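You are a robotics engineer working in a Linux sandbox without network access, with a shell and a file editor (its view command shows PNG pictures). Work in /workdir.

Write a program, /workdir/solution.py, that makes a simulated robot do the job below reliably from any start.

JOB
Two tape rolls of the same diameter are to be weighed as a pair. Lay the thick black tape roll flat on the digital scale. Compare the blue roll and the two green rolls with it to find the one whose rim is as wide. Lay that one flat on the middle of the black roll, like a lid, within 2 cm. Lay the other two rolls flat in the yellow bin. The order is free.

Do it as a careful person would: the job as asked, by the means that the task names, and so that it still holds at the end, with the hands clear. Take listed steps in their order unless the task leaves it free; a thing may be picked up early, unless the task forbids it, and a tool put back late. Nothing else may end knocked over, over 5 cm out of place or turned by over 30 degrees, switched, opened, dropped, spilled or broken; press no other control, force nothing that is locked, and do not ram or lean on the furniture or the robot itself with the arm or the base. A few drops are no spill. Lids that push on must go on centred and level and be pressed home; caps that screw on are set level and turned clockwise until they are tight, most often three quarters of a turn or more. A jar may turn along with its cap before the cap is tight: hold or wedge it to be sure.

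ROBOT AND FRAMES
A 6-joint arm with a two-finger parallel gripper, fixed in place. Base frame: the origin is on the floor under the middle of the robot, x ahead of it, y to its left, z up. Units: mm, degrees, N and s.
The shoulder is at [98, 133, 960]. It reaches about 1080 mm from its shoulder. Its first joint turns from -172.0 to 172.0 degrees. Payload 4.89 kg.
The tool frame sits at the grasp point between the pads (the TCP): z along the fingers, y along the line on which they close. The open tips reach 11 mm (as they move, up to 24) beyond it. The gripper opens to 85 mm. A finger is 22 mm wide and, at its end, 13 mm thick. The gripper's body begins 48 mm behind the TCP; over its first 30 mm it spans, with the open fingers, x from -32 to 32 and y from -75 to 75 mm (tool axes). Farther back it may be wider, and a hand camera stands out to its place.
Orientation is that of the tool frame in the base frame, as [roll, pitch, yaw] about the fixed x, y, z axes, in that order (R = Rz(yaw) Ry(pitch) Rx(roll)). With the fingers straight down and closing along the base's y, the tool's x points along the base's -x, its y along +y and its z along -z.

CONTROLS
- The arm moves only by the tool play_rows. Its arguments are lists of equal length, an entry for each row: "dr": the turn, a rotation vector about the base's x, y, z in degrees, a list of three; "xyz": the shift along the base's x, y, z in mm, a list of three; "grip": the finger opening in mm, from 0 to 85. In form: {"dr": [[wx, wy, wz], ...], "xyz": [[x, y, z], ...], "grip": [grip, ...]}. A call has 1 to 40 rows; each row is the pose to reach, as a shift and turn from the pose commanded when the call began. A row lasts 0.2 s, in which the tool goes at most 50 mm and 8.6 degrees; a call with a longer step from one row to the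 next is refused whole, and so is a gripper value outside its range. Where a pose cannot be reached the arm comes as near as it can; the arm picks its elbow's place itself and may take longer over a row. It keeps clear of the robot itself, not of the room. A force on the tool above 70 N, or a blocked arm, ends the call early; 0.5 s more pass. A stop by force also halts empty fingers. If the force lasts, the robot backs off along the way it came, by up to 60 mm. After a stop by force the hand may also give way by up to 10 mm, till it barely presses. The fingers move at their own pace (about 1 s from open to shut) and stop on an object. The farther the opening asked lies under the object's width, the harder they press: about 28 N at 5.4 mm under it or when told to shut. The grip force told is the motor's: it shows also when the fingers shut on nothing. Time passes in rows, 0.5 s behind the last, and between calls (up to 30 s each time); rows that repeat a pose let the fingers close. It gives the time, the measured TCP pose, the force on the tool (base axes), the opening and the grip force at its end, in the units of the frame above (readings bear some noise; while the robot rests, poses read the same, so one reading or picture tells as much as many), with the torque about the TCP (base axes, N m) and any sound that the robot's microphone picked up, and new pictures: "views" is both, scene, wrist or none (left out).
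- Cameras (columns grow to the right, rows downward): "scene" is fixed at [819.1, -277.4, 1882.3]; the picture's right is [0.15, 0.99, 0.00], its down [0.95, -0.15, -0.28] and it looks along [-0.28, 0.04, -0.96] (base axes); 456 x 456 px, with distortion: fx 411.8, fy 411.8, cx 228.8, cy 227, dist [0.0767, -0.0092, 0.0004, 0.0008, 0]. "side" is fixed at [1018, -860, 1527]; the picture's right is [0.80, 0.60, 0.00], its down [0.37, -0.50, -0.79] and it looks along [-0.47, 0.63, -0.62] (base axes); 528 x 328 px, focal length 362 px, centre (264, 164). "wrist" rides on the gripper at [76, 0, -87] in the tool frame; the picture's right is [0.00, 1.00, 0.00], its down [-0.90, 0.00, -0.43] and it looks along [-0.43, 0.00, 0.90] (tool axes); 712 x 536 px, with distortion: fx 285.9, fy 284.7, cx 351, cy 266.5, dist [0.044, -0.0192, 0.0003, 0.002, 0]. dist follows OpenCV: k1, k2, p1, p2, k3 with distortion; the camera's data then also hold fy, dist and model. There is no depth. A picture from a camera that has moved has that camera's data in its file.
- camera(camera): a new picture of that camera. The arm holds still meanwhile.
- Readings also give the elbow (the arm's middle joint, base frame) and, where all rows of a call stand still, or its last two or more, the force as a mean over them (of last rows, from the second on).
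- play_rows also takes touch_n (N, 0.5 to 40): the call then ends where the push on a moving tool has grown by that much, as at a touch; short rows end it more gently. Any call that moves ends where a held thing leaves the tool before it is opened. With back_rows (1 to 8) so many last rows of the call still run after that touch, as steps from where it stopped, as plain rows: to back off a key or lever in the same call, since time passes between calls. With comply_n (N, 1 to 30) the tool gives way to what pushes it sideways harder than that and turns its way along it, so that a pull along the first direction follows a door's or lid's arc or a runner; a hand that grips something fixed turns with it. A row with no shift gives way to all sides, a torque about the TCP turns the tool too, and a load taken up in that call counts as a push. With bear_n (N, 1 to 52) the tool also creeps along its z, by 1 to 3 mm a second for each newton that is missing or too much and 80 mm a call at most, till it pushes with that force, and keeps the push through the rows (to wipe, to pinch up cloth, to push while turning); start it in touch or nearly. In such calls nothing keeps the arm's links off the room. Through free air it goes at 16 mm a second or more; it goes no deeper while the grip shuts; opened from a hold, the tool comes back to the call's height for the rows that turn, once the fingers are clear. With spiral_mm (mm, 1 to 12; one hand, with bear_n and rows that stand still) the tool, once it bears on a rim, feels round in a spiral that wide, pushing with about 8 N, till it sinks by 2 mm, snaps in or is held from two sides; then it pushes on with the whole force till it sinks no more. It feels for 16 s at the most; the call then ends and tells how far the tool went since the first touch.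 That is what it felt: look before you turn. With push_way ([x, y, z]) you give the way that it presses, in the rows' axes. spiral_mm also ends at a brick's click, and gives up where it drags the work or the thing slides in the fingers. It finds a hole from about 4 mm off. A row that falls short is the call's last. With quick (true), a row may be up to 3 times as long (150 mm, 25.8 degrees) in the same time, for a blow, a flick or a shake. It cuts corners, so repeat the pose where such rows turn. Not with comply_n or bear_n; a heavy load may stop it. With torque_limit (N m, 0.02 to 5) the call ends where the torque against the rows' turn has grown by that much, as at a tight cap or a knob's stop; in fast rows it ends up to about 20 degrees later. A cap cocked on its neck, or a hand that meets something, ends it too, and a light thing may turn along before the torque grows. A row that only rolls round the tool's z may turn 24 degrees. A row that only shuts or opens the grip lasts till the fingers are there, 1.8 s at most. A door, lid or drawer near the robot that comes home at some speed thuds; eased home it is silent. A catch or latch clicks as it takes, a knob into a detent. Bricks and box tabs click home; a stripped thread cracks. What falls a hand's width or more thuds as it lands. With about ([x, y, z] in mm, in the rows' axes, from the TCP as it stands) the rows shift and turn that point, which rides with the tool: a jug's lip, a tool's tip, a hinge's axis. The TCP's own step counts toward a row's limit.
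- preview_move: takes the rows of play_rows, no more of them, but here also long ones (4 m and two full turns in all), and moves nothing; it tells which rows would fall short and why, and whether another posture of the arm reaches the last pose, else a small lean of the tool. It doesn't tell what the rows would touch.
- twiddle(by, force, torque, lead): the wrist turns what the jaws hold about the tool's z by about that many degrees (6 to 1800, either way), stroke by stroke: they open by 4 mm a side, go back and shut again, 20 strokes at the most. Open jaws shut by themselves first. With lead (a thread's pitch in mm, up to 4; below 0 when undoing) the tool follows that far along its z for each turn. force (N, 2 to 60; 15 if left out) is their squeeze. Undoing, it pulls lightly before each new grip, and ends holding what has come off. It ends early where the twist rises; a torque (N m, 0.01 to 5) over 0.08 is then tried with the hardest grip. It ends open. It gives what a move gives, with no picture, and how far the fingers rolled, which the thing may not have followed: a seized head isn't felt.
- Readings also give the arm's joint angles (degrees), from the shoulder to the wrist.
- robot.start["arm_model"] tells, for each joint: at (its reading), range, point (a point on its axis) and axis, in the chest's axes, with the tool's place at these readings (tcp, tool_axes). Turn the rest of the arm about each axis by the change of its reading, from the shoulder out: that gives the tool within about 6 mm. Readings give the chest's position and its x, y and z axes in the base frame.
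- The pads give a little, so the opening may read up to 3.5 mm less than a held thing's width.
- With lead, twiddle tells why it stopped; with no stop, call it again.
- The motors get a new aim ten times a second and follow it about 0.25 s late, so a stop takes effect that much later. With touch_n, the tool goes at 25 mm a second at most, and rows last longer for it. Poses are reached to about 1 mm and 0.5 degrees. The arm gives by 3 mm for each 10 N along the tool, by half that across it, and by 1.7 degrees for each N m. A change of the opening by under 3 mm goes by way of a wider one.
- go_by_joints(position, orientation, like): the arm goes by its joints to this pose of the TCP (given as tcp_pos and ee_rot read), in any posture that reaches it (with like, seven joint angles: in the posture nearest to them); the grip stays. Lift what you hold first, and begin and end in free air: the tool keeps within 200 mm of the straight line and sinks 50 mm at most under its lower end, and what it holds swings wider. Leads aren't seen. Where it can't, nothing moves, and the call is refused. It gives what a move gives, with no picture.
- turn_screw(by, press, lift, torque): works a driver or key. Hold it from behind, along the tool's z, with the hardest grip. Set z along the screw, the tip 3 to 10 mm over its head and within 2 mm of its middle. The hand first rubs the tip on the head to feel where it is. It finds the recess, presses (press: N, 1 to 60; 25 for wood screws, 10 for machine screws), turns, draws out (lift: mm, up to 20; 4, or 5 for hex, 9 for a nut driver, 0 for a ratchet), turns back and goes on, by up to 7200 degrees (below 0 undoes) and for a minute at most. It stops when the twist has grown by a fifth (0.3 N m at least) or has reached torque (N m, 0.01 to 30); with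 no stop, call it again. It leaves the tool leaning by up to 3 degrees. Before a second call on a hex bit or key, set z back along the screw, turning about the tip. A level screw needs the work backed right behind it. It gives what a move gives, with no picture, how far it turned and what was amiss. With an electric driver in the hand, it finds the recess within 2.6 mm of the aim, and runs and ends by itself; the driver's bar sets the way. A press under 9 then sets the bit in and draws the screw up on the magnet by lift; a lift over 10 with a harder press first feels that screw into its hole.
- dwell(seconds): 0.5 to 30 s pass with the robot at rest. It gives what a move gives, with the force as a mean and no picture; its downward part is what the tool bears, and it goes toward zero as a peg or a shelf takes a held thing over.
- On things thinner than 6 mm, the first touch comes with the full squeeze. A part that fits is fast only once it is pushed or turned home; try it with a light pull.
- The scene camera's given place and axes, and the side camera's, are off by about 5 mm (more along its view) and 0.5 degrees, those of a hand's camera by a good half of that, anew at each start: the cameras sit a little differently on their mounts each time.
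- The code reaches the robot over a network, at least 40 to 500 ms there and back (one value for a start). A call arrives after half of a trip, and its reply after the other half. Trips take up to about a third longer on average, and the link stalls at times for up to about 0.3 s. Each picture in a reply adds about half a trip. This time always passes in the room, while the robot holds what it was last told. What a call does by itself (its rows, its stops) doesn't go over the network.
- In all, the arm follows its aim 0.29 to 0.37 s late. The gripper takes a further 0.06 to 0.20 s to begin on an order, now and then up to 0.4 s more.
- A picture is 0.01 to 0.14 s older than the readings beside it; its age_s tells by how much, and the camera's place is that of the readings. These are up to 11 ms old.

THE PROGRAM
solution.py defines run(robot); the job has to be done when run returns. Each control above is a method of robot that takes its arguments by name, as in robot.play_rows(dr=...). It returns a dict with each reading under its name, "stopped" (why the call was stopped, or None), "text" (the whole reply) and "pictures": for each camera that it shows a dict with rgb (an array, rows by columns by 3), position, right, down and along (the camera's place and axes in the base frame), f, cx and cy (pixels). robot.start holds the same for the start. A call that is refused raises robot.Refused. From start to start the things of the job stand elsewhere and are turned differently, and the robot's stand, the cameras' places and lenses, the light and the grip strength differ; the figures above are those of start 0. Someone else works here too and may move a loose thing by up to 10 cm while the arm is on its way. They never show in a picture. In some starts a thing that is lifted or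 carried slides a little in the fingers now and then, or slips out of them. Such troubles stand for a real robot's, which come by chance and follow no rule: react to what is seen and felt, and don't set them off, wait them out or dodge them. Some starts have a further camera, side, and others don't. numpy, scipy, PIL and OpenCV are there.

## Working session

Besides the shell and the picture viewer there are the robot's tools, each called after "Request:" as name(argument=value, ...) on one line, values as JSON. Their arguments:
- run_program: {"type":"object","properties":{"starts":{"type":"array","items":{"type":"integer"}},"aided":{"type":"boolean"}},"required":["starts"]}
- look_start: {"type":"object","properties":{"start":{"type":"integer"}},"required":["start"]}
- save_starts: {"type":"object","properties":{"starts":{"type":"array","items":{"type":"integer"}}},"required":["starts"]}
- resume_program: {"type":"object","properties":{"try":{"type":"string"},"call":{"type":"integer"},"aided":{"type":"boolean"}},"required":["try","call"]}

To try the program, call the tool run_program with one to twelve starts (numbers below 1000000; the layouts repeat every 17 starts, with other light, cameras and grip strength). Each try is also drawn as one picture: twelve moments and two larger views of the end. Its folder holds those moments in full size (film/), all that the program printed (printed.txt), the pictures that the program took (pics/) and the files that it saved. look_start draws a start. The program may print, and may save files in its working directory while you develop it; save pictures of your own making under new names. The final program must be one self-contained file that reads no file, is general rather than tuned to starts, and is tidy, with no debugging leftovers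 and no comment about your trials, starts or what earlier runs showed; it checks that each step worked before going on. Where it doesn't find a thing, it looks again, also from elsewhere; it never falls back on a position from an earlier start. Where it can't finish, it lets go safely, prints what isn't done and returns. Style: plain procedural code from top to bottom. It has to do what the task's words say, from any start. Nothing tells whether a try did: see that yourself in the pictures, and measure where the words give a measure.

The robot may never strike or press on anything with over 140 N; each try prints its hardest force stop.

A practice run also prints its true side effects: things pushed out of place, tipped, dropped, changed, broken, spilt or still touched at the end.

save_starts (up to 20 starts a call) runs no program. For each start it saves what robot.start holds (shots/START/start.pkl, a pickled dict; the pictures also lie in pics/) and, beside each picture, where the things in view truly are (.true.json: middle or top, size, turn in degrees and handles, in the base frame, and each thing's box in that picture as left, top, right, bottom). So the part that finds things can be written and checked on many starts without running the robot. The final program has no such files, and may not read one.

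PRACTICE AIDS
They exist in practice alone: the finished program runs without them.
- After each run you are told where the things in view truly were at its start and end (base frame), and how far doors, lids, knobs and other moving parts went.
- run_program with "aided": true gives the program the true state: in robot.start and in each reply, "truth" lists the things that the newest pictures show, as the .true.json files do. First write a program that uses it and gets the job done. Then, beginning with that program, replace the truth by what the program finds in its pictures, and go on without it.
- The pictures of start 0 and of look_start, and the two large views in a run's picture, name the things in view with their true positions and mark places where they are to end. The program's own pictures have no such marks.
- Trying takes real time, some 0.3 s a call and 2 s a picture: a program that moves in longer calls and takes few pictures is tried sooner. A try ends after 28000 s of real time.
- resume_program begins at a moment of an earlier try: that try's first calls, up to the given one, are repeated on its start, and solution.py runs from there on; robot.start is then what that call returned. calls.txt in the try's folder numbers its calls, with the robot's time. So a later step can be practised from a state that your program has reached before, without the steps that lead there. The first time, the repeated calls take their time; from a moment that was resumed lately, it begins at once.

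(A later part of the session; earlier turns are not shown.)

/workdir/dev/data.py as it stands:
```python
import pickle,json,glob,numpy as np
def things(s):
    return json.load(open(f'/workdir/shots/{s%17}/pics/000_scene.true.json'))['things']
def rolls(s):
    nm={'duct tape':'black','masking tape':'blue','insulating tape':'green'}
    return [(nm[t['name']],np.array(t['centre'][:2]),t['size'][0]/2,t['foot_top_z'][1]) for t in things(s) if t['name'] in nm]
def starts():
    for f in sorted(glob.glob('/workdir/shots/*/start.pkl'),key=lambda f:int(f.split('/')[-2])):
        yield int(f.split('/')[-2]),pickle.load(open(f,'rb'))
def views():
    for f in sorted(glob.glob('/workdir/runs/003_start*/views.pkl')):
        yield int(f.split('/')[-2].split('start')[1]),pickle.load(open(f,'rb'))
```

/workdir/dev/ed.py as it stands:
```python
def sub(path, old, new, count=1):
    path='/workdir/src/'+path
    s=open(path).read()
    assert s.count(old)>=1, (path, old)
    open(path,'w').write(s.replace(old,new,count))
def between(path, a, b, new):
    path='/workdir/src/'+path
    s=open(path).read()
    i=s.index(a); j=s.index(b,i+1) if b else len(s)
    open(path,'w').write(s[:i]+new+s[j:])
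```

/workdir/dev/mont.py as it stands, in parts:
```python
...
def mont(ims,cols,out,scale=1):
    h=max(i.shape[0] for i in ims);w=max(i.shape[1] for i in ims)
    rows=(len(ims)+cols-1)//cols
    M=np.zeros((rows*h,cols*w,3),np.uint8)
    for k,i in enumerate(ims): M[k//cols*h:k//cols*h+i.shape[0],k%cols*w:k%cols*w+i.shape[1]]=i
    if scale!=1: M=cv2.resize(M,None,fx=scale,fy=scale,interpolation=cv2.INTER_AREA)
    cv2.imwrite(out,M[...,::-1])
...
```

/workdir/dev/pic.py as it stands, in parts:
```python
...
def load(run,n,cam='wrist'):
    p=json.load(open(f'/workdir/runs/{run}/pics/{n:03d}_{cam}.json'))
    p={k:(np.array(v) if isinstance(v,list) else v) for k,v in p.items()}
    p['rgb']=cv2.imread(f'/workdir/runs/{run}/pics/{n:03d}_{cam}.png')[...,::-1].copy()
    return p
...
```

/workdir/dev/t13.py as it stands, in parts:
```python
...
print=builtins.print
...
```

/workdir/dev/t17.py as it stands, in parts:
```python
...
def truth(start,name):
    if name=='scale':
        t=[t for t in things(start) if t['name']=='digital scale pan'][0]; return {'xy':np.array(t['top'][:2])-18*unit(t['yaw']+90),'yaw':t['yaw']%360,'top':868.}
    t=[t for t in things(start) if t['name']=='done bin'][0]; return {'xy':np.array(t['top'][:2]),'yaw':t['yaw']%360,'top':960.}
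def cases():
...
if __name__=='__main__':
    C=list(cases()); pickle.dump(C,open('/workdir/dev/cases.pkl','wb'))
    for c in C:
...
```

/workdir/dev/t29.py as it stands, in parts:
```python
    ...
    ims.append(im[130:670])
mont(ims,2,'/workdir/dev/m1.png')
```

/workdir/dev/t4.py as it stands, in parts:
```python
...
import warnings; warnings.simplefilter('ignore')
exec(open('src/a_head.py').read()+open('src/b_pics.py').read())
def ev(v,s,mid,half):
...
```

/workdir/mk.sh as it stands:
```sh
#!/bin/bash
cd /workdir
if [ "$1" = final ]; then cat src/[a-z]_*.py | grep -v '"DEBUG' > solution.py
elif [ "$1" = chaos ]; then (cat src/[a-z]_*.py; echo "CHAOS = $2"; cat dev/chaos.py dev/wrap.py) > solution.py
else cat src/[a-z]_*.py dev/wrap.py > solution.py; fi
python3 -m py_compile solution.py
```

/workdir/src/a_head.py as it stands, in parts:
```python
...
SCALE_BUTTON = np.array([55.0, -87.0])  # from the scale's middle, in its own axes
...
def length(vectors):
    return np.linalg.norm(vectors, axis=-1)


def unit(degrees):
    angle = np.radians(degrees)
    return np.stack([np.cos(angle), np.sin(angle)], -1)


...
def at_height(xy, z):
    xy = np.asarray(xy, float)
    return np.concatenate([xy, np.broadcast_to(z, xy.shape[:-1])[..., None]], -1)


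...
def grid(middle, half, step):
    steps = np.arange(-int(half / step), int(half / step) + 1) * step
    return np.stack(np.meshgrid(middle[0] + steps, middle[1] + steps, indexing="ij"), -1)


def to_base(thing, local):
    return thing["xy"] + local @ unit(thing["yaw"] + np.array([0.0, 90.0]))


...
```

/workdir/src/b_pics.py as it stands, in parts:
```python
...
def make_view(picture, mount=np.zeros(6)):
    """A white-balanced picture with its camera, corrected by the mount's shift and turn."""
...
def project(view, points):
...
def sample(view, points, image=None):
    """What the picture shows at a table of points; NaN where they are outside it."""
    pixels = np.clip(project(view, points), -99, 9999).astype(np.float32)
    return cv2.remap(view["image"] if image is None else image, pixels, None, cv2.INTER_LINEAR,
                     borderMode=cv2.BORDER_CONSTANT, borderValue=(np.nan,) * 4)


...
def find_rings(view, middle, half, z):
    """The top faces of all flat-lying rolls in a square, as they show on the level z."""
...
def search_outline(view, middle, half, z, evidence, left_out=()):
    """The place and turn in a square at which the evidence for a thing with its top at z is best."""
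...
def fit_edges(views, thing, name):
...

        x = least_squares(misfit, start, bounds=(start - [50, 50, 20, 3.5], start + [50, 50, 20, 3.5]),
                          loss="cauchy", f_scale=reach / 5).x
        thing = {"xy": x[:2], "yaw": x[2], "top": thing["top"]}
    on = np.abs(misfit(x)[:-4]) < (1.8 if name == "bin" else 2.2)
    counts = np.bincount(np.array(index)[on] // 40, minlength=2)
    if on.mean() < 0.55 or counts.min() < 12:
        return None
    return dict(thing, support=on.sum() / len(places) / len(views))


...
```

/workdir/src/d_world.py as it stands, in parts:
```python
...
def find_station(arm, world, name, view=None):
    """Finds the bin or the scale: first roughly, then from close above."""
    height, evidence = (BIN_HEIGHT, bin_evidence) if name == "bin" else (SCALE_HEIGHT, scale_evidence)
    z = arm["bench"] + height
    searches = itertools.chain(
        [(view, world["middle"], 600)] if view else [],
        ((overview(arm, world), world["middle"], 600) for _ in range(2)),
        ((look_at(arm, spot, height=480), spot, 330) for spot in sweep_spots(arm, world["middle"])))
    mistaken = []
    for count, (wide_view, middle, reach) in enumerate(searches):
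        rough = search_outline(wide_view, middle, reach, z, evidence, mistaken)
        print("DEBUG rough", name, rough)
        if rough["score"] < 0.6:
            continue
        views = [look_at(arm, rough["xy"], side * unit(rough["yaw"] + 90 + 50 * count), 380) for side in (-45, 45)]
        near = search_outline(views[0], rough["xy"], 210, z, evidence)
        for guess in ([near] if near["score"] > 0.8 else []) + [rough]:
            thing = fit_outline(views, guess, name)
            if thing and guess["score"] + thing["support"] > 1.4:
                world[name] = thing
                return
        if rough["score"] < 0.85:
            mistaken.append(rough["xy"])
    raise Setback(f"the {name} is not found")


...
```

Request:
run_program(starts=[213,223,224,225,226,227,228,229,230,231,232,233])

```text
start 213: the program ran to its end; ended at 319 s after 123 calls; force stops 0; side effects: none; picture: runs/021_start213/film.png
truly, at the start (base frame, mm): duct tape middle [520.0, -173.0, 874.0], turned 55.0 degrees; digital scale pan top [345.0, -373.0, 868.0], turned -135.0 degrees; masking tape middle [740.0, -28.0, 862.0], turned 94.0 degrees; insulating tape middle [613.0, -467.0, 859.0], turned 54.0 degrees; done bin top [514.0, -606.0, 854.0], turned -124.0 degrees; insulating tape middle [796.0, -428.0, 859.0], turned -118.0 degrees; digital scale middle [332.0, -360.0, 859.0], turned -135.0 degrees; pre-inked stamp middle [686.0, -290.0, 889.0], turned -135.0 degrees; date stamp middle [725.0, -385.0, 891.0], turned -135.0 degrees; digital scale tare button middle [233.0, -339.0, 869.0], slid to -0.0 (shut 0.0, open 2.0); finished parts bin middle [514.0, -606.0, 905.0], turned -124.0 degrees; marker plate middle [665.0,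 -516.0, 851.0], turned -43.0 degrees; marker plate middle [718.0, -463.0, 851.0], turned -49.0 degrees
truly, at the end (base frame, mm): duct tape middle [345.0, -375.0, 892.0], turned 55.0 degrees; digital scale pan top [345.0, -373.0, 868.0], turned -135.0 degrees; masking tape middle [346.0, -377.0, 928.0], turned 93.0 degrees; insulating tape middle [478.0, -618.0, 863.0], turned 40.0 degrees; done bin top [514.0, -606.0, 854.0], turned -124.0 degrees; insulating tape middle [550.0, -597.0, 863.0], turned 102.0 degrees
truly, parts that move: digital scale tare button slides from 0 (shut) to 2 (open) mm: -0 at the start, -0 to -0 on the way, -0 at the end; printer lid turns from 0 (shut) to 88 (open) degrees: -0 at the start, -0 to -0 on the way, -0 at the end; PRINT key slides from 0 (shut) to 3 (open) mm: -0 at the start, -0 to -0 on the way, -0 at the end; heater's switch turns from 0 (shut) to 90 (open) degrees: 0 at the start, 0 to 0 on the way, 0 at the end; printer's switch turns from 0 (shut) to 90 (open) degrees: 0 at the start, 0 to 0 on the way, 0 at the end
Rims: black 116 mm, blue 113 mm, green 63 mm, green 62 mm
Done.

start 223: the program ran to its end; ended at 308 s after 122 calls; force stops 0; side effects: none; picture: runs/021_start223/film.png
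truly, at the start (base frame, mm): duct tape middle [481.0, -305.0, 874.0], turned 62.0 degrees; digital scale pan top [310.0, -409.0, 868.0], turned -135.0 degrees; masking tape middle [506.0, -73.0, 862.0], turned 153.0 degrees; insulating tape middle [587.0, -507.0, 859.0], turned 129.0 degrees; done bin top [467.0, -622.0, 854.0], turned 45.0 degrees; insulating tape middle [695.0, -170.0, 859.0], turned 33.0 degrees
truly, at the end (base frame, mm): duct tape middle [311.0, -410.0, 892.0], turned 61.0 degrees; digital scale pan top [310.0, -409.0, 868.0], turned -135.0 degrees; masking tape middle [311.0, -411.0, 928.0], turned 153.0 degrees; insulating tape middle [506.0, -621.0, 863.0], turned -65.0 degrees; done bin top [467.0, -622.0, 854.0], turned 45.0 degrees; insulating tape middle [430.0, -622.0, 863.0], turned -171.0 degrees
truly, parts that move: digital scale tare button slides from 0 (shut) to 2 (open) mm: -0 at the start, -0 to -0 on the way, -0 at the end; printer lid turns from 0 (shut) to 88 (open) degrees: -0 at the start, -0 to -0 on the way, -0 at the end; PRINT key slides from 0 (shut) to 3 (open) mm: -0 at the start, -0 to -0 on the way, -0 at the end; printer's switch turns from 0 (shut) to 90 (open) degrees: 0 at the start, 0 to 0 on the way, 0 at the end; heater's switch turns from 0 (shut) to 90 (open) degrees: 0 at the start, 0 to 0 on the way, 0 at the end
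Rims: black 115 mm, blue 112 mm, green 62 mm, green 62 mm
Done.

start 224: the program ran to its end; ended at 364 s after 151 calls; force stops 0; side effects: none; picture: runs/021_start224/film.png
truly, at the start (base frame, mm): duct tape middle [461.0, -294.0, 874.0], turned -167.0 degrees; digital scale pan top [381.0, -479.0, 868.0], turned -135.0 degrees; masking tape middle [745.0, -119.0, 862.0], turned -103.0 degrees; insulating tape middle [655.0, -560.0, 859.0], turned 175.0 degrees; done bin top [565.0, -688.0, 854.0], turned -131.0 degrees; insulating tape middle [745.0, -292.0, 859.0], turned 41.0 degrees; pre-inked stamp middle [721.0, -396.0, 889.0], turned -135.0 degrees
truly, at the end (base frame, mm): duct tape middle [381.0, -479.0, 892.0], turned -165.0 degrees; digital scale pan top [381.0, -479.0, 868.0], turned -135.0 degrees; masking tape middle [379.0, -480.0, 928.0], turned -105.0 degrees; insulating tape middle [568.0, -727.0, 863.0], turned -176.0 degrees; done bin top [565.0, -689.0, 854.0], turned -131.0 degrees; insulating tape middle [563.0, -652.0, 863.0], turned -140.0 degrees
truly, parts that move: printer lid turns from 0 (shut) to 88 (open) degrees: -0 at the start, -0 to -0 on the way, -0 at the end; digital scale tare button slides from 0 (shut) to 2 (open) mm: -0 at the start, -0 to -0 on the way, -0 at the end; PRINT key slides from 0 (shut) to 3 (open) mm: -0 at the start, -0 to -0 on the way, -0 at the end; printer's switch turns from 0 (shut) to 90 (open) degrees: 0 at the start, 0 to 0 on the way, 0 at the end; heater's switch turns from 0 (shut) to 90 (open) degrees: 0 at the start, 0 to 0 on the way, 0 at the end
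Rims: black 115 mm, blue 112 mm, green 62 mm, green 62 mm
Setback: the green roll slipped out of the fingers.
Setback: the green roll slipped out of the fingers.
Done.

start 225: the program ran to its end; ended at 342 s after 133 calls; force stops 0; side effects: none; picture: runs/021_start225/film.png
truly, at the start (base frame, mm): duct tape middle [566.0, -104.0, 874.0], turned 162.0 degrees; digital scale pan top [416.0, -373.0, 868.0], turned -135.0 degrees; masking tape middle [797.0, 43.0, 862.0], turned 81.0 degrees; insulating tape middle [603.0, -400.0, 859.0], turned 147.0 degrees; done bin top [573.0, -587.0, 854.0], turned 45.0 degrees; insulating tape middle [726.0, -226.0, 859.0], turned 149.0 degrees
truly, at the end (base frame, mm): duct tape middle [417.0, -374.0, 892.0], turned 165.0 degrees; digital scale pan top [416.0, -373.0, 868.0], turned -135.0 degrees; masking tape middle [415.0, -376.0, 928.0], turned 82.0 degrees; insulating tape middle [537.0, -590.0, 863.0], turned 171.0 degrees; done bin top [573.0, -587.0, 854.0], turned 45.0 degrees; insulating tape middle [612.0, -587.0, 863.0], turned -90.0 degrees
truly, parts that move: digital scale tare button slides from 0 (shut) to 2 (open) mm: -0 at the start, -0 to -0 on the way, -0 at the end; PRINT key slides from 0 (shut) to 3 (open) mm: -0 at the start, -0 to -0 on the way, -0 at the end; printer's switch turns from 0 (shut) to 90 (open) degrees: 0 at the start, 0 to 0 on the way, 0 at the end; printer lid turns from 0 (shut) to 88 (open) degrees: -0 at the start, -0 to -0 on the way, -0 at the end
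Rims: black 115 mm, blue 111 mm, green 62 mm, green 62 mm
Setback: the green roll slipped out of the fingers.
Done.

start 226: the program ran to its end; ended at 397 s after 153 calls; force stops 0; side effects: none; picture: runs/021_start226/film.png
truly, at the start (base frame, mm): duct tape middle [556.0, -262.0, 874.0], turned 35.0 degrees; digital scale pan top [416.0, -444.0, 868.0], turned -135.0 degrees; masking tape middle [701.0, -148.0, 862.0], turned 41.0 degrees; insulating tape middle [597.0, -417.0, 859.0], turned 52.0 degrees; done bin top [573.0, -681.0, 854.0], turned 31.0 degrees; insulating tape middle [878.0, -279.0, 859.0], turned -134.0 degrees; digital scale middle [403.0, -431.0, 859.0], turned -135.0 degrees; pre-inked stamp middle [757.0, -361.0, 889.0], turned -135.0 degrees; digital scale tare button middle [303.0, -409.0, 869.0], slid to -0.0 (shut 0.0, open 2.0); date stamp middle [795.0, -456.0, 891.0], turned -135.0 degrees
truly, at the end (base frame, mm): duct tape middle [415.0, -445.0, 892.0], turned 34.0 degrees; digital scale pan top [416.0, -444.0, 868.0], turned -135.0 degrees; masking tape middle [416.0, -446.0, 928.0], turned 46.0 degrees; insulating tape middle [610.0, -687.0, 863.0], turned -117.0 degrees; done bin top [573.0, -681.0, 854.0], turned 31.0 degrees; insulating tape middle [536.0, -673.0, 863.0], turned 68.0 degrees
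truly, parts that move: digital scale tare button slides from 0 (shut) to 2 (open) mm: -0 at the start, -0 to -0 on the way, -0 at the end; printer lid turns from 0 (shut) to 88 (open) degrees: -0 at the start, -0 to -0 on the way, -0 at the end; PRINT key slides from 0 (shut) to 3 (open) mm: -0 at the start, -0 to -0 on the way, -0 at the end; printer's switch turns from 0 (shut) to 90 (open) degrees: 0 at the start, 0 to 0 on the way, 0 at the end
Rims: black 115 mm, blue 112 mm, green 62 mm, green 61 mm
Setback: the black roll does not show where it was.
Setback: the blue roll slipped out of the fingers.
Done.

start 227: the program ran to its end; ended at 332 s after 121 calls; force stops 0; side effects: none; picture: runs/021_start227/film.png
truly, at the start (base frame, mm): duct tape middle [519.0, -287.0, 874.0], turned 86.0 degrees; digital scale pan top [416.0, -444.0, 868.0], turned -135.0 degrees; masking tape middle [770.0, -3.0, 862.0], turned 80.0 degrees; insulating tape middle [641.0, -410.0, 859.0], turned -127.0 degrees; done bin top [565.0, -577.0, 854.0], turned -41.0 degrees; insulating tape middle [731.0, -221.0, 859.0], turned 107.0 degrees
truly, at the end (base frame, mm): duct tape middle [414.0, -444.0, 892.0], turned 86.0 degrees; digital scale pan top [416.0, -444.0, 868.0], turned -135.0 degrees; masking tape middle [414.0, -445.0, 928.0], turned 69.0 degrees; insulating tape middle [568.0, -616.0, 863.0], turned -27.0 degrees; done bin top [565.0, -577.0, 854.0], turned -41.0 degrees; insulating tape middle [562.0, -541.0, 863.0], turned -115.0 degrees
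truly, parts that move: digital scale tare button slides from 0 (shut) to 2 (open) mm: -0 at the start, -0 to -0 on the way, -0 at the end; PRINT key slides from 0 (shut) to 3 (open) mm: -0 at the start, -0 to -0 on the way, -0 at the end; printer's switch turns from 0 (shut) to 90 (open) degrees: 0 at the start, 0 to 0 on the way, 0 at the end; printer lid turns from 0 (shut) to 88 (open) degrees: -0 at the start, -0 to -0 on the way, -0 at the end
Rims: black 114 mm, blue 111 mm, green 62 mm, green 61 mm
Done.

start 228: the program ran to its end; ended at 322 s after 121 calls; force stops 0; side effects: none; picture: runs/021_start228/film.png
truly, at the start (base frame, mm): duct tape middle [516.0, -205.0, 874.0], turned 43.0 degrees; digital scale pan top [381.0, -409.0, 868.0], turned -135.0 degrees; masking tape middle [667.0, -10.0, 862.0], turned 100.0 degrees; insulating tape middle [675.0, -198.0, 859.0], turned 77.0 degrees; done bin top [572.0, -599.0, 854.0], turned -142.0 degrees; insulating tape middle [866.0, -292.0, 859.0], turned 141.0 degrees; digital scale tare button middle [268.0, -374.0, 869.0], slid to -0.0 (shut 0.0, open 2.0); digital scale middle [368.0, -396.0, 859.0], turned -135.0 degrees; finished parts bin middle [572.0, -599.0, 905.0], turned -142.0 degrees
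truly, at the end (base frame, mm): duct tape middle [381.0, -408.0, 892.0], turned 43.0 degrees; digital scale pan top [381.0, -409.0, 868.0], turned -135.0 degrees; masking tape middle [380.0, -408.0, 928.0], turned 99.0 degrees; insulating tape middle [567.0, -636.0, 863.0], turned 114.0 degrees; done bin top [572.0, -599.0, 854.0], turned -142.0 degrees; insulating tape middle [575.0, -563.0, 863.0], turned -101.0 degrees
truly, parts that move: digital scale tare button slides from 0 (shut) to 2 (open) mm: -0 at the start, -0 to -0 on the way, -0 at the end; PRINT key slides from 0 (shut) to 3 (open) mm: -0 at the start, -0 to -0 on the way, -0 at the end; printer's switch turns from 0 (shut) to 90 (open) degrees: 0 at the start, 0 to 0 on the way, 0 at the end; printer lid turns from 0 (shut) to 88 (open) degrees: -0 at the start, -0 to -0 on the way, -0 at the end; heater's switch turns from 0 (shut) to 90 (open) degrees: 0 at the start, 0 to 0 on the way, 0 at the end; press ram slides from 0 (shut) to 30 (open) mm: -0 at the start, -0 to -0 on the way, -0 at the end
Rims: black 114 mm, blue 111 mm, green 61 mm, green 61 mm
Done.

start 229: the program ran to its end; ended at 456 s after 167 calls; force stops 0; side effects: none; picture: runs/021_start229/film.png
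truly, at the start (base frame, mm): duct tape middle [427.0, -195.0, 874.0], turned -52.0 degrees; digital scale pan top [345.0, -373.0, 868.0], turned -135.0 degrees; masking tape middle [640.0, -33.0, 862.0], turned -74.0 degrees; insulating tape middle [625.0, -417.0, 859.0], turned 58.0 degrees; done bin top [475.0, -573.0, 854.0], turned 55.0 degrees; insulating tape middle [742.0, -126.0, 859.0], turned 65.0 degrees; digital scale middle [332.0, -360.0, 859.0], turned -135.0 degrees; pre-inked stamp middle [686.0, -290.0, 889.0], turned -135.0 degrees; digital scale tare button middle [233.0, -339.0, 869.0], slid to -0.0 (shut 0.0, open 2.0); date stamp middle [725.0, -385.0, 891.0], turned -135.0 degrees
truly, at the end (base frame, mm): duct tape middle [346.0, -373.0, 892.0], turned -59.0 degrees; digital scale pan top [345.0, -373.0, 868.0], turned -135.0 degrees; masking tape middle [345.0, -374.0, 928.0], turned -111.0 degrees; insulating tape middle [479.0, -610.0, 863.0], turned -146.0 degrees; done bin top [475.0, -573.0, 854.0], turned 55.0 degrees; insulating tape middle [467.0, -536.0, 863.0], turned -90.0 degrees
truly, parts that move: digital scale tare button slides from 0 (shut) to 2 (open) mm: -0 at the start, -0 to -0 on the way, -0 at the end; PRINT key slides from 0 (shut) to 3 (open) mm: -0 at the start, -0 to -0 on the way, -0 at the end; printer's switch turns from 0 (shut) to 90 (open) degrees: 0 at the start, 0 to 0 on the way, 0 at the end; printer lid turns from 0 (shut) to 88 (open) degrees: -0 at the start, -0 to -0 on the way, -0 at the end
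Rims: black 114 mm, blue 111 mm, green 61 mm, green 61 mm
Setback: the black roll does not show where it was.
Setback: the blue roll has slid in the fingers.
Setback: the green roll slipped out of the fingers.
Done.

start 230: the program ran to its end; ended at 380 s after 156 calls; force stops 0; side effects: none; picture: runs/021_start230/film.png
truly, at the start (base frame, mm): duct tape middle [520.0, -173.0, 874.0], turned 55.0 degrees; digital scale pan top [345.0, -373.0, 868.0], turned -135.0 degrees; masking tape middle [740.0, -28.0, 862.0], turned 94.0 degrees; insulating tape middle [613.0, -467.0, 859.0], turned 54.0 degrees; done bin top [514.0, -606.0, 854.0], turned -124.0 degrees; insulating tape middle [796.0, -428.0, 859.0], turned -118.0 degrees; digital scale middle [332.0, -360.0, 859.0], turned -135.0 degrees; digital scale tare button middle [233.0, -339.0, 869.0], slid to -0.0 (shut 0.0, open 2.0); finished parts bin middle [514.0, -606.0, 905.0], turned -124.0 degrees
truly, at the end (base frame, mm): duct tape middle [346.0, -374.0, 892.0], turned 55.0 degrees; digital scale pan top [345.0, -373.0, 868.0], turned -135.0 degrees; masking tape middle [345.0, -376.0, 928.0], turned 91.0 degrees; insulating tape middle [521.0, -645.0, 863.0], turned 70.0 degrees; done bin top [514.0, -606.0, 854.0], turned -124.0 degrees; insulating tape middle [510.0, -569.0, 863.0], turned 175.0 degrees
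truly, parts that move: digital scale tare button slides from 0 (shut) to 2 (open) mm: -0 at the start, -0 to -0 on the way, -0 at the end; printer lid turns from 0 (shut) to 88 (open) degrees: -0 at the start, -0 to -0 on the way, -0 at the end; heater's switch turns from 0 (shut) to 90 (open) degrees: 0 at the start, 0 to 0 on the way, 0 at the end; PRINT key slides from 0 (shut) to 3 (open) mm: -0 at the start, -0 to -0 on the way, -0 at the end; printer's switch turns from 0 (shut) to 90 (open) degrees: 0 at the start, 0 to 0 on the way, 0 at the end
Rims: black 114 mm, blue 111 mm, green 62 mm, green 61 mm
Setback: the blue roll has slid in the fingers.
Setback: the green roll slipped out of the fingers.
Done.

start 231: the program ran to its end; ended at 319 s after 122 calls; force stops 0; side effects: none; picture: runs/021_start231/film.png
truly, at the start (base frame, mm): duct tape middle [578.0, -217.0, 874.0], turned 34.0 degrees; digital scale pan top [380.0, -338.0, 868.0], turned -135.0 degrees; masking tape middle [725.0, 25.0, 862.0], turned -110.0 degrees; insulating tape middle [676.0, -419.0, 859.0], turned -173.0 degrees; done bin top [537.0, -552.0, 854.0], turned 45.0 degrees; insulating tape middle [874.0, -191.0, 859.0], turned -151.0 degrees; digital scale middle [368.0, -325.0, 859.0], turned -135.0 degrees; digital scale tare button middle [268.0, -303.0, 869.0], slid to -0.0 (shut 0.0, open 2.0); finished parts bin middle [537.0, -552.0, 905.0], turned 45.0 degrees; pre-inked stamp middle [721.0, -255.0, 889.0], turned -135.0 degrees; date stamp middle [760.0, -350.0, 891.0], turned -135.0 degrees
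truly, at the end (base frame, mm): duct tape middle [379.0, -338.0, 892.0], turned 32.0 degrees; digital scale pan top [380.0, -338.0, 868.0], turned -135.0 degrees; masking tape middle [379.0, -338.0, 928.0], turned -106.0 degrees; insulating tape middle [533.0, -588.0, 863.0], turned -42.0 degrees; done bin top [537.0, -552.0, 854.0], turned 45.0 degrees; insulating tape middle [535.0, -515.0, 863.0], turned 0.0 degrees
truly, parts that move: digital scale tare button slides from 0 (shut) to 2 (open) mm: -0 at the start, -0 to -0 on the way, -0 at the end; printer lid turns from 0 (shut) to 88 (open) degrees: -0 at the start, -0 to -0 on the way, -0 at the end; heater's switch turns from 0 (shut) to 90 (open) degrees: 0 at the start, 0 to 0 on the way, 0 at the end; PRINT key slides from 0 (shut) to 3 (open) mm: -0 at the start, -0 to -0 on the way, -0 at the end; printer's switch turns from 0 (shut) to 90 (open) degrees: 0 at the start, 0 to 0 on the way, 0 at the end
Rims: black 115 mm, blue 112 mm, green 62 mm, green 62 mm
Done.

start 232: the program ran to its end; ended at 356 s after 143 calls; force stops 0; side effects: none; picture: runs/021_start232/film.png
truly, at the start (base frame, mm): duct tape middle [509.0, -226.0, 874.0], turned 142.0 degrees; digital scale pan top [416.0, -444.0, 868.0], turned -135.0 degrees; masking tape middle [810.0, 11.0, 862.0], turned 1.0 degrees; insulating tape middle [869.0, -481.0, 859.0], turned -37.0 degrees; done bin top [542.0, -599.0, 854.0], turned 136.0 degrees; insulating tape middle [797.0, -275.0, 859.0], turned -142.0 degrees; pre-inked stamp middle [757.0, -360.0, 889.0], turned -135.0 degrees; earth lead middle [942.0, -142.0, 853.0]
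truly, at the end (base frame, mm): duct tape middle [417.0, -445.0, 892.0], turned 130.0 degrees; digital scale pan top [416.0, -444.0, 868.0], turned -135.0 degrees; masking tape middle [416.0, -446.0, 928.0], turned -9.0 degrees; insulating tape middle [541.0, -561.0, 863.0], turned 96.0 degrees; done bin top [542.0, -599.0, 854.0], turned 136.0 degrees; insulating tape middle [546.0, -636.0, 863.0], turned -89.0 degrees
truly, parts that move: digital scale tare button slides from 0 (shut) to 2 (open) mm: -0 at the start, -0 to -0 on the way, -0 at the end; PRINT key slides from 0 (shut) to 3 (open) mm: -0 at the start, -0 to -0 on the way, -0 at the end; printer's switch turns from 0 (shut) to 90 (open) degrees: 0 at the start, 0 to 0 on the way, 0 at the end; printer lid turns from 0 (shut) to 88 (open) degrees: -0 at the start, -0 to -0 on the way, -0 at the end; heater's switch turns from 0 (shut) to 90 (open) degrees: 0 at the start, 0 to 0 on the way, 0 at the end
Rims: black 115 mm, blue 111 mm, green 62 mm, green 62 mm
Setback: the black roll slipped out of the fingers.
Done.

start 233: the program ran to its end; ended at 325 s after 133 calls; force stops 0; side effects: none; picture: runs/021_start233/film.png
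truly, at the start (base frame, mm): duct tape middle [515.0, -177.0, 874.0], turned 47.0 degrees; digital scale pan top [381.0, -409.0, 868.0], turned -135.0 degrees; masking tape middle [787.0, -30.0, 862.0], turned -45.0 degrees; insulating tape middle [582.0, -288.0, 859.0], turned -77.0 degrees; done bin top [543.0, -652.0, 854.0], turned 51.0 degrees; insulating tape middle [698.0, -164.0, 859.0], turned -180.0 degrees; pre-inked stamp middle [721.0, -325.0, 889.0], turned -135.0 degrees; date stamp middle [760.0, -420.0, 891.0], turned -135.0 degrees; digital scale middle [368.0, -396.0, 859.0], turned -135.0 degrees; marker plate middle [753.0, -498.0, 851.0], turned -49.0 degrees
truly, at the end (base frame, mm): duct tape middle [380.0, -408.0, 892.0], turned 41.0 degrees; digital scale pan top [381.0, -409.0, 868.0], turned -135.0 degrees; masking tape middle [380.0, -408.0, 928.0], turned -44.0 degrees; insulating tape middle [507.0, -654.0, 863.0], turned 47.0 degrees; done bin top [543.0, -652.0, 854.0], turned 51.0 degrees; insulating tape middle [581.0, -647.0, 863.0], turned 21.0 degrees
truly, parts that move: digital scale tare button slides from 0 (shut) to 2 (open) mm: -0 at the start, -0 to -0 on the way, -0 at the end; PRINT key slides from 0 (shut) to 3 (open) mm: -0 at the start, -0 to -0 on the way, -0 at the end; printer's switch turns from 0 (shut) to 90 (open) degrees: 0 at the start, 0 to 0 on the way, 0 at the end; printer lid turns from 0 (shut) to 88 (open) degrees: -0 at the start, -0 to -0 on the way, -0 at the end
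Rims: black 114 mm, blue 111 mm, green 62 mm, green 62 mm
Setback: the black roll does not show where it was.
Done.
```

Request:
save_starts(starts=[500,501,502,503,504,505,506,507,508,509,510,511,512,513,514,515,516,517,518,519])

```text
shots/500: start.pkl, pics/000_scene.true.json, pics/000_wrist.true.json, pics/000_side.true.json
shots/501: start.pkl, pics/000_scene.true.json, pics/000_wrist.true.json, pics/000_side.true.json
shots/502: start.pkl, pics/000_scene.true.json, pics/000_wrist.true.json, pics/000_side.true.json
shots/503: start.pkl, pics/000_scene.true.json, pics/000_wrist.true.json, pics/000_side.true.json
shots/504: start.pkl, pics/000_scene.true.json, pics/000_wrist.true.json, pics/000_side.true.json
shots/505: start.pkl, pics/000_scene.true.json, pics/000_wrist.true.json, pics/000_side.true.json
shots/506: start.pkl, pics/000_scene.true.json, pics/000_wrist.true.json, pics/000_side.true.json
shots/507: start.pkl, pics/000_scene.true.json, pics/000_wrist.true.json, pics/000_side.true.json
shots/508: start.pkl, pics/000_scene.true.json, pics/000_wrist.true.json, pics/000_side.true.json
shots/509: start.pkl, pics/000_scene.true.json, pics/000_wrist.true.json, pics/000_side.true.json
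shots/510: start.pkl, pics/000_scene.true.json, pics/000_wrist.true.json, pics/000_side.true.json
shots/511: start.pkl, pics/000_scene.true.json, pics/000_wrist.true.json, pics/000_side.true.json
shots/512: start.pkl, pics/000_scene.true.json, pics/000_wrist.true.json, pics/000_side.true.json
shots/513: start.pkl, pics/000_scene.true.json, pics/000_wrist.true.json, pics/000_side.true.json
shots/514: start.pkl, pics/000_scene.true.json, pics/000_wrist.true.json, pics/000_side.true.json
shots/515: start.pkl, pics/000_scene.true.json, pics/000_wrist.true.json, pics/000_side.true.json
shots/516: start.pkl, pics/000_scene.true.json, pics/000_wrist.true.json, pics/000_side.true.json
shots/517: start.pkl, pics/000_scene.true.json, pics/000_wrist.true.json, pics/000_side.true.json
shots/518: start.pkl, pics/000_scene.true.json, pics/000_wrist.true.json, pics/000_side.true.json
shots/519: start.pkl, pics/000_scene.true.json, pics/000_wrist.true.json, pics/000_side.true.json
```

Request:
save_starts(starts=[520,521,522,523,524,525,526,527,528,529,530,531,532,533,534,535,536,537,538,539])

```text
shots/520: start.pkl, pics/000_scene.true.json, pics/000_wrist.true.json, pics/000_side.true.json
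shots/521: start.pkl, pics/000_scene.true.json, pics/000_wrist.true.json, pics/000_side.true.json
shots/522: start.pkl, pics/000_scene.true.json, pics/000_wrist.true.json, pics/000_side.true.json
shots/523: start.pkl, pics/000_scene.true.json, pics/000_wrist.true.json, pics/000_side.true.json
shots/524: start.pkl, pics/000_scene.true.json, pics/000_wrist.true.json, pics/000_side.true.json
shots/525: start.pkl, pics/000_scene.true.json, pics/000_wrist.true.json, pics/000_side.true.json
shots/526: start.pkl, pics/000_scene.true.json, pics/000_wrist.true.json, pics/000_side.true.json
shots/527: start.pkl, pics/000_scene.true.json, pics/000_wrist.true.json, pics/000_side.true.json
shots/528: start.pkl, pics/000_scene.true.json, pics/000_wrist.true.json, pics/000_side.true.json
shots/529: start.pkl, pics/000_scene.true.json, pics/000_wrist.true.json, pics/000_side.true.json
shots/530: start.pkl, pics/000_scene.true.json, pics/000_wrist.true.json, pics/000_side.true.json
shots/531: start.pkl, pics/000_scene.true.json, pics/000_wrist.true.json, pics/000_side.true.json
shots/532: start.pkl, pics/000_scene.true.json, pics/000_wrist.true.json, pics/000_side.true.json
shots/533: start.pkl, pics/000_scene.true.json, pics/000_wrist.true.json, pics/000_side.true.json
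shots/534: start.pkl, pics/000_scene.true.json, pics/000_wrist.true.json, pics/000_side.true.json
shots/535: start.pkl, pics/000_scene.true.json, pics/000_wrist.true.json, pics/000_side.true.json
shots/536: start.pkl, pics/000_scene.true.json, pics/000_wrist.true.json, pics/000_side.true.json
shots/537: start.pkl, pics/000_scene.true.json, pics/000_wrist.true.json, pics/000_side.true.json
shots/538: start.pkl, pics/000_scene.true.json, pics/000_wrist.true.json, pics/000_side.true.json
shots/539: start.pkl, pics/000_scene.true.json, pics/000_wrist.true.json, pics/000_side.true.json
```

Request:
save_starts(starts=[540,541,542,543,544,545,546,547,548,549,550,551,552,553,554,555,556,557,558,559])

```text
shots/540: start.pkl, pics/000_scene.true.json, pics/000_wrist.true.json, pics/000_side.true.json
shots/541: start.pkl, pics/000_scene.true.json, pics/000_wrist.true.json, pics/000_side.true.json
shots/542: start.pkl, pics/000_scene.true.json, pics/000_wrist.true.json, pics/000_side.true.json
shots/543: start.pkl, pics/000_scene.true.json, pics/000_wrist.true.json, pics/000_side.true.json
shots/544: start.pkl, pics/000_scene.true.json, pics/000_wrist.true.json, pics/000_side.true.json
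shots/545: start.pkl, pics/000_scene.true.json, pics/000_wrist.true.json, pics/000_side.true.json
shots/546: start.pkl, pics/000_scene.true.json, pics/000_wrist.true.json, pics/000_side.true.json
shots/547: start.pkl, pics/000_scene.true.json, pics/000_wrist.true.json, pics/000_side.true.json
shots/548: start.pkl, pics/000_scene.true.json, pics/000_wrist.true.json, pics/000_side.true.json
shots/549: start.pkl, pics/000_scene.true.json, pics/000_wrist.true.json, pics/000_side.true.json
shots/550: start.pkl, pics/000_scene.true.json, pics/000_wrist.true.json, pics/000_side.true.json
shots/551: start.pkl, pics/000_scene.true.json, pics/000_wrist.true.json, pics/000_side.true.json
shots/552: start.pkl, pics/000_scene.true.json, pics/000_wrist.true.json, pics/000_side.true.json
shots/553: start.pkl, pics/000_scene.true.json, pics/000_wrist.true.json, pics/000_side.true.json
shots/554: start.pkl, pics/000_scene.true.json, pics/000_wrist.true.json, pics/000_side.true.json
shots/555: start.pkl, pics/000_scene.true.json, pics/000_wrist.true.json, pics/000_side.true.json
shots/556: start.pkl, pics/000_scene.true.json, pics/000_wrist.true.json, pics/000_side.true.json
shots/557: start.pkl, pics/000_scene.true.json, pics/000_wrist.true.json, pics/000_side.true.json
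shots/558: start.pkl, pics/000_scene.true.json, pics/000_wrist.true.json, pics/000_side.true.json
shots/559: start.pkl, pics/000_scene.true.json, pics/000_wrist.true.json, pics/000_side.true.json
```

Request:
save_starts(starts=[560,561,562,563,564,565,566,567,568,569,570,571,572,573,574,575,576,577,578,579])

```text
shots/560: start.pkl, pics/000_scene.true.json, pics/000_wrist.true.json, pics/000_side.true.json
shots/561: start.pkl, pics/000_scene.true.json, pics/000_wrist.true.json, pics/000_side.true.json
shots/562: start.pkl, pics/000_scene.true.json, pics/000_wrist.true.json, pics/000_side.true.json
shots/563: start.pkl, pics/000_scene.true.json, pics/000_wrist.true.json, pics/000_side.true.json
shots/564: start.pkl, pics/000_scene.true.json, pics/000_wrist.true.json, pics/000_side.true.json
shots/565: start.pkl, pics/000_scene.true.json, pics/000_wrist.true.json, pics/000_side.true.json
shots/566: start.pkl, pics/000_scene.true.json, pics/000_wrist.true.json, pics/000_side.true.json
shots/567: start.pkl, pics/000_scene.true.json, pics/000_wrist.true.json, pics/000_side.true.json
shots/568: start.pkl, pics/000_scene.true.json, pics/000_wrist.true.json, pics/000_side.true.json
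shots/569: start.pkl, pics/000_scene.true.json, pics/000_wrist.true.json, pics/000_side.true.json
shots/570: start.pkl, pics/000_scene.true.json, pics/000_wrist.true.json, pics/000_side.true.json
shots/571: start.pkl, pics/000_scene.true.json, pics/000_wrist.true.json, pics/000_side.true.json
shots/572: start.pkl, pics/000_scene.true.json, pics/000_wrist.true.json, pics/000_side.true.json
shots/573: start.pkl, pics/000_scene.true.json, pics/000_wrist.true.json, pics/000_side.true.json
shots/574: start.pkl, pics/000_scene.true.json, pics/000_wrist.true.json, pics/000_side.true.json
shots/575: start.pkl, pics/000_scene.true.json, pics/000_wrist.true.json, pics/000_side.true.json
shots/576: start.pkl, pics/000_scene.true.json, pics/000_wrist.true.json, pics/000_side.true.json
shots/577: start.pkl, pics/000_scene.true.json, pics/000_wrist.true.json, pics/000_side.true.json
shots/578: start.pkl, pics/000_scene.true.json, pics/000_wrist.true.json, pics/000_side.true.json
shots/579: start.pkl, pics/000_scene.true.json, pics/000_wrist.true.json, pics/000_side.true.json
```

Request:
save_starts(starts=[580,581,582,583,584,585,586,587,588,589,590,591,592,593,594,595,596,597,598,599])

```text
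shots/580: start.pkl, pics/000_scene.true.json, pics/000_wrist.true.json, pics/000_side.true.json
shots/581: start.pkl, pics/000_scene.true.json, pics/000_wrist.true.json, pics/000_side.true.json
shots/582: start.pkl, pics/000_scene.true.json, pics/000_wrist.true.json, pics/000_side.true.json
shots/583: start.pkl, pics/000_scene.true.json, pics/000_wrist.true.json, pics/000_side.true.json
shots/584: start.pkl, pics/000_scene.true.json, pics/000_wrist.true.json, pics/000_side.true.json
shots/585: start.pkl, pics/000_scene.true.json, pics/000_wrist.true.json, pics/000_side.true.json
shots/586: start.pkl, pics/000_scene.true.json, pics/000_wrist.true.json, pics/000_side.true.json
shots/587: start.pkl, pics/000_scene.true.json, pics/000_wrist.true.json, pics/000_side.true.json
shots/588: start.pkl, pics/000_scene.true.json, pics/000_wrist.true.json, pics/000_side.true.json
shots/589: start.pkl, pics/000_scene.true.json, pics/000_wrist.true.json, pics/000_side.true.json
shots/590: start.pkl, pics/000_scene.true.json, pics/000_wrist.true.json, pics/000_side.true.json
shots/591: start.pkl, pics/000_scene.true.json, pics/000_wrist.true.json, pics/000_side.true.json
shots/592: start.pkl, pics/000_scene.true.json, pics/000_wrist.true.json, pics/000_side.true.json
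shots/593: start.pkl, pics/000_scene.true.json, pics/000_wrist.true.json, pics/000_side.true.json
shots/594: start.pkl, pics/000_scene.true.json, pics/000_wrist.true.json, pics/000_side.true.json
shots/595: start.pkl, pics/000_scene.true.json, pics/000_wrist.true.json, pics/000_side.true.json
shots/596: start.pkl, pics/000_scene.true.json, pics/000_wrist.true.json, pics/000_side.true.json
shots/597: start.pkl, pics/000_scene.true.json, pics/000_wrist.true.json, pics/000_side.true.json
shots/598: start.pkl, pics/000_scene.true.json, pics/000_wrist.true.json, pics/000_side.true.json
shots/599: start.pkl, pics/000_scene.true.json, pics/000_wrist.true.json, pics/000_side.true.json
```

```bash
cd /workdir && cat > dev/t30.py <<'EOF'
import sys;sys.path.insert(0,'/workdir/dev')
from t17 import *
from data import rolls
tot=0;cov=[]
for s in range(500+int(sys.argv[1]),600,2):
    d=pickle.load(open(f'/workdir/shots/{s}/start.pkl','rb')); txt=[]
    for cam in ('scene','wrist'):
        v=make_view(d['pictures'][cam]); rs=find_rings(v,np.array([650,-250.]),650,875.); used=set()
        seen=[np.array(t['centre'][:2]) for t in json.load(open(f'/workdir/shots/{s}/pics/000_{cam}.true.json'))['things'] if 'tape' in t['name']]
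        for c,xy,R,z in rolls(s):
            hit=None
            for k,r in enumerate(rs):
                f=(v['eye'][2]-z)/(v['eye'][2]-875); p=v['eye']+(r['point']-v['eye'])*f
                if length(p[:2]-xy)<30: hit=r;used.add(k)
            u=project(v,at_height(xy+R*unit(np.arange(0,360,30.)),z))
            inside=(u.min()>0) and u[:,0].max()<v['image'].shape[1] and u[:,1].max()<(300 if cam=='wrist' else v['image'].shape[0])
            if hit and hit['colour']!=c: txt.append(f'{cam} {c} seen as {hit["colour"]}')
            if inside and (not hit or hit['cover']<0.6): txt.append(f'{cam} {c} MISS {u.mean(0).round()} {hit and round(hit["cover"],2)}')
            if inside and hit and cam=='wrist': cov.append(hit['cover'])
        txt+=[f"{cam} FALSE {r['colour']} {r['point'].round()} {r['core']:.0f} {r['cover']:.1f}" for k,r in enumerate(rs) if k not in used]
        if cam=='scene':
            for name,z,ev in (('scale',868.,scale_evidence),('bin',960.,bin_evidence)):
                t=truth(s,name); a=search_outline(v,t['xy'],200,z,ev)
                if a['score']<0.85 or length(a['xy']-t['xy'])>25 or (name=='scale' and abs(a['yaw']-225)>5): txt.append('%s %.2f e%.0f yaw%.0f'%(name,a['score'],length(a['xy']-t['xy']),a['yaw']))
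    if txt: print(s,*txt,sep=' | ')
print(len(cov),np.sort(cov)[:6].round(2))
EOF
(OMP_NUM_THREADS=1 python3 dev/t30.py 0 > /tmp/a0 & OMP_NUM_THREADS=1 python3 dev/t30.py 1 > /tmp/a1; wait); cat /tmp/a0 /tmp/a1
```

```text
502 | scale 0.68 e196 yaw176
522 | scale 0.76 e189 yaw68
548 | scale 0.69 e20 yaw224
554 | scale 0.83 e7 yaw228
562 | scale 0.82 e20 yaw228
572 | scale 0.92 e41 yaw44
590 | scale 0.68 e211 yaw344
598 | bin 0.83 e9 yaw48
43 [1. 1. 1. 1. 1. 1.]
555 | scene black MISS [266. 202.] None | scale 0.78 e9 yaw228
561 | scale 0.67 e169 yaw44
569 | scene black MISS [224. 211.] None | scale 0.79 e178 yaw40
573 | scene green MISS [332. 236.] None
575 | scale 0.83 e8 yaw228
581 | scale 0.82 e18 yaw220 | bin 0.83 e7 yaw228
48 [1. 1. 1. 1. 1. 1.]
```

```bash
cd /workdir && python3 - <<'EOF'
import sys;sys.path.insert(0,'dev')
from t17 import *
ims=[]
for s in (502,522,548,572,590,555,561,569,573,554):
    d=pickle.load(open(f'shots/{s}/start.pkl','rb')); v=make_view(d['pictures']['scene'])
    t=truth(s,'scale')
    im=(np.clip(np.nan_to_num(sample(v,at_height(grid(t['xy']+[130,60],330,2.2),868.))),0,1.25)*200).astype(np.uint8).copy()
    cv2.putText(im,str(s),(5,20),0,.7,(255,0,0),2); ims.append(im)
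mont(ims,5,'dev/m1.png')
EOF
```

```text
(no output)
```

View /workdir/dev/m1.png

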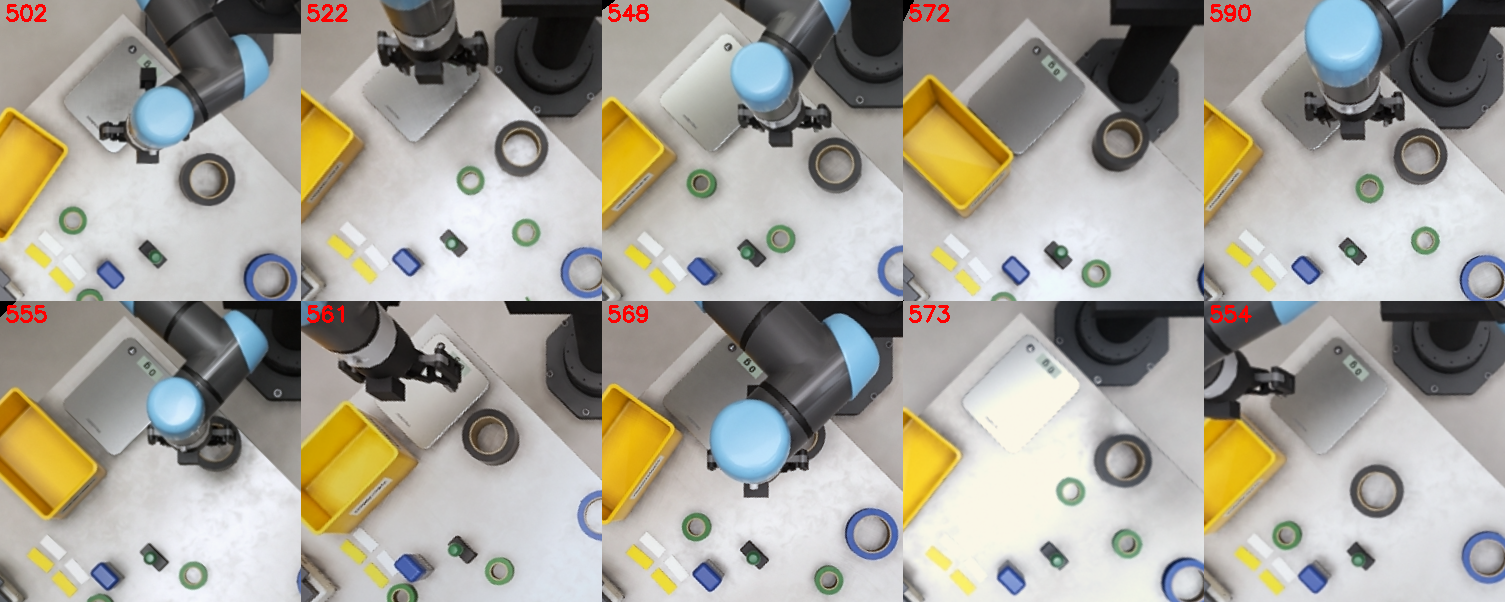

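```bash
cd /workdir && python3 - <<'EOF'
import sys;sys.path.insert(0,'dev')
from ed import *
s=open('src/b_pics.py').read().rstrip('\n')
s+='''


def face_button(views, scale):
    """Turns the scale's outline round if its dark button shows at the other end."""
    rings = np.multiply.outer([6.0, 15.0], unit(np.arange(0, 360, 20.0)))
    shades = np.array([[sample(view, at_height(to_base(scale, end * SCALE_BUTTON + rings), scale["top"]))
                        for view in views] for end in (1, -1)])
    on, around = np.nanmean(shades, axis=(1, 3, 4)).T
    return dict(scale, yaw=scale["yaw"] + 180 * np.argmin(on / around))


'''
open('src/b_pics.py','w').write(s)
sub('d_world.py','                world[name] = thing\n','                world[name] = face_button(views, thing) if name == "scale" else thing\n')
EOF
./mk.sh; python3 dev/t17.py > /dev/null; python3 - <<'EOF'
import sys,inspect;sys.path.insert(0,'dev')
from t17 import *
exec(inspect.getsource(S.face_button).replace("    return dict","    INFO.append(on/around)\n    return dict"),S.__dict__); S.INFO=[]
bad=0
for c in pickle.load(open('dev/cases.pkl','rb')):
    if c['run'].endswith('start19'): c['got']=(truth(19,'scale')['xy'],225.)
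    vs=[make_view(load(c['run'],n),c['mount']) for n in c['scale']]
    r=S.face_button(vs,{'xy':c['got'][0],'yaw':c['got'][1]+180,'top':c['bench']+18}); bad+=abs((r['yaw']-225+180)%360-180)>5
I=np.array(S.INFO); print(len(I),bad,I.min(0),I.max(0))
rows=[]
for s in range(500,600):
    d=pickle.load(open(f'shots/{s}/start.pkl','rb')); r=[s]
    for cam in ('scene','wrist'):
        im=d['pictures'][cam]['rgb']; g=im.mean(-1)[:300]
        w=np.median(im[:300][(g>np.percentile(g,55))&(g<np.percentile(g,90))],axis=0)
        lap=np.abs(cv2.Laplacian(g,cv2.CV_64F))
        r+=[(im[:300].min(-1)>246).mean(),w.mean(),(w[0]-w[2])/w.mean(),np.median(lap),np.percentile(lap,99)]
    rows.append(r)
R=np.array(rows)
for k,n in enumerate('s_sat s_white s_cast s_grain s_sharp w_sat w_white w_cast w_grain w_sharp'.split()):
    o=np.argsort(R[:,k+1]); print(n,[(int(R[i,0]),round(R[i,k+1],2).item()) for i in list(o[:2])+list(o[-3:])])
EOF
```

```text
81 0 [0.9988439  0.39617896] [1.0104276  0.77672225]
s_sat [(500, 0.0), (502, 0.0), (517, 0.1), (558, 0.17), (525, 0.2)]
s_white [(522, 143.0), (580, 143.67), (593, 233.67), (525, 237.0), (558, 245.33)]
s_cast [(573, -0.14), (515, -0.05), (529, 0.28), (530, 0.31), (551, 0.38)]
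s_grain [(542, 2.33), (567, 2.33), (561, 3.0), (579, 3.33), (527, 3.33)]
s_sharp [(530, 51.0), (551, 55.0), (507, 169.67), (528, 178.67), (595, 180.67)]
w_sat [(505, 0.0), (504, 0.0), (522, 0.22), (595, 0.24), (591, 0.24)]
w_white [(557, 171.0), (589, 172.67), (550, 249.33), (522, 251.0), (588, 251.0)]
w_cast [(574, -0.06), (573, -0.04), (583, 0.2), (510, 0.21), (557, 0.4)]
w_grain [(588, 2.0), (522, 2.0), (517, 2.33), (563, 2.67), (583, 2.67)]
w_sharp [(545, 18.0), (553, 23.67), (593, 104.67), (595, 113.0), (563, 118.67)]
```

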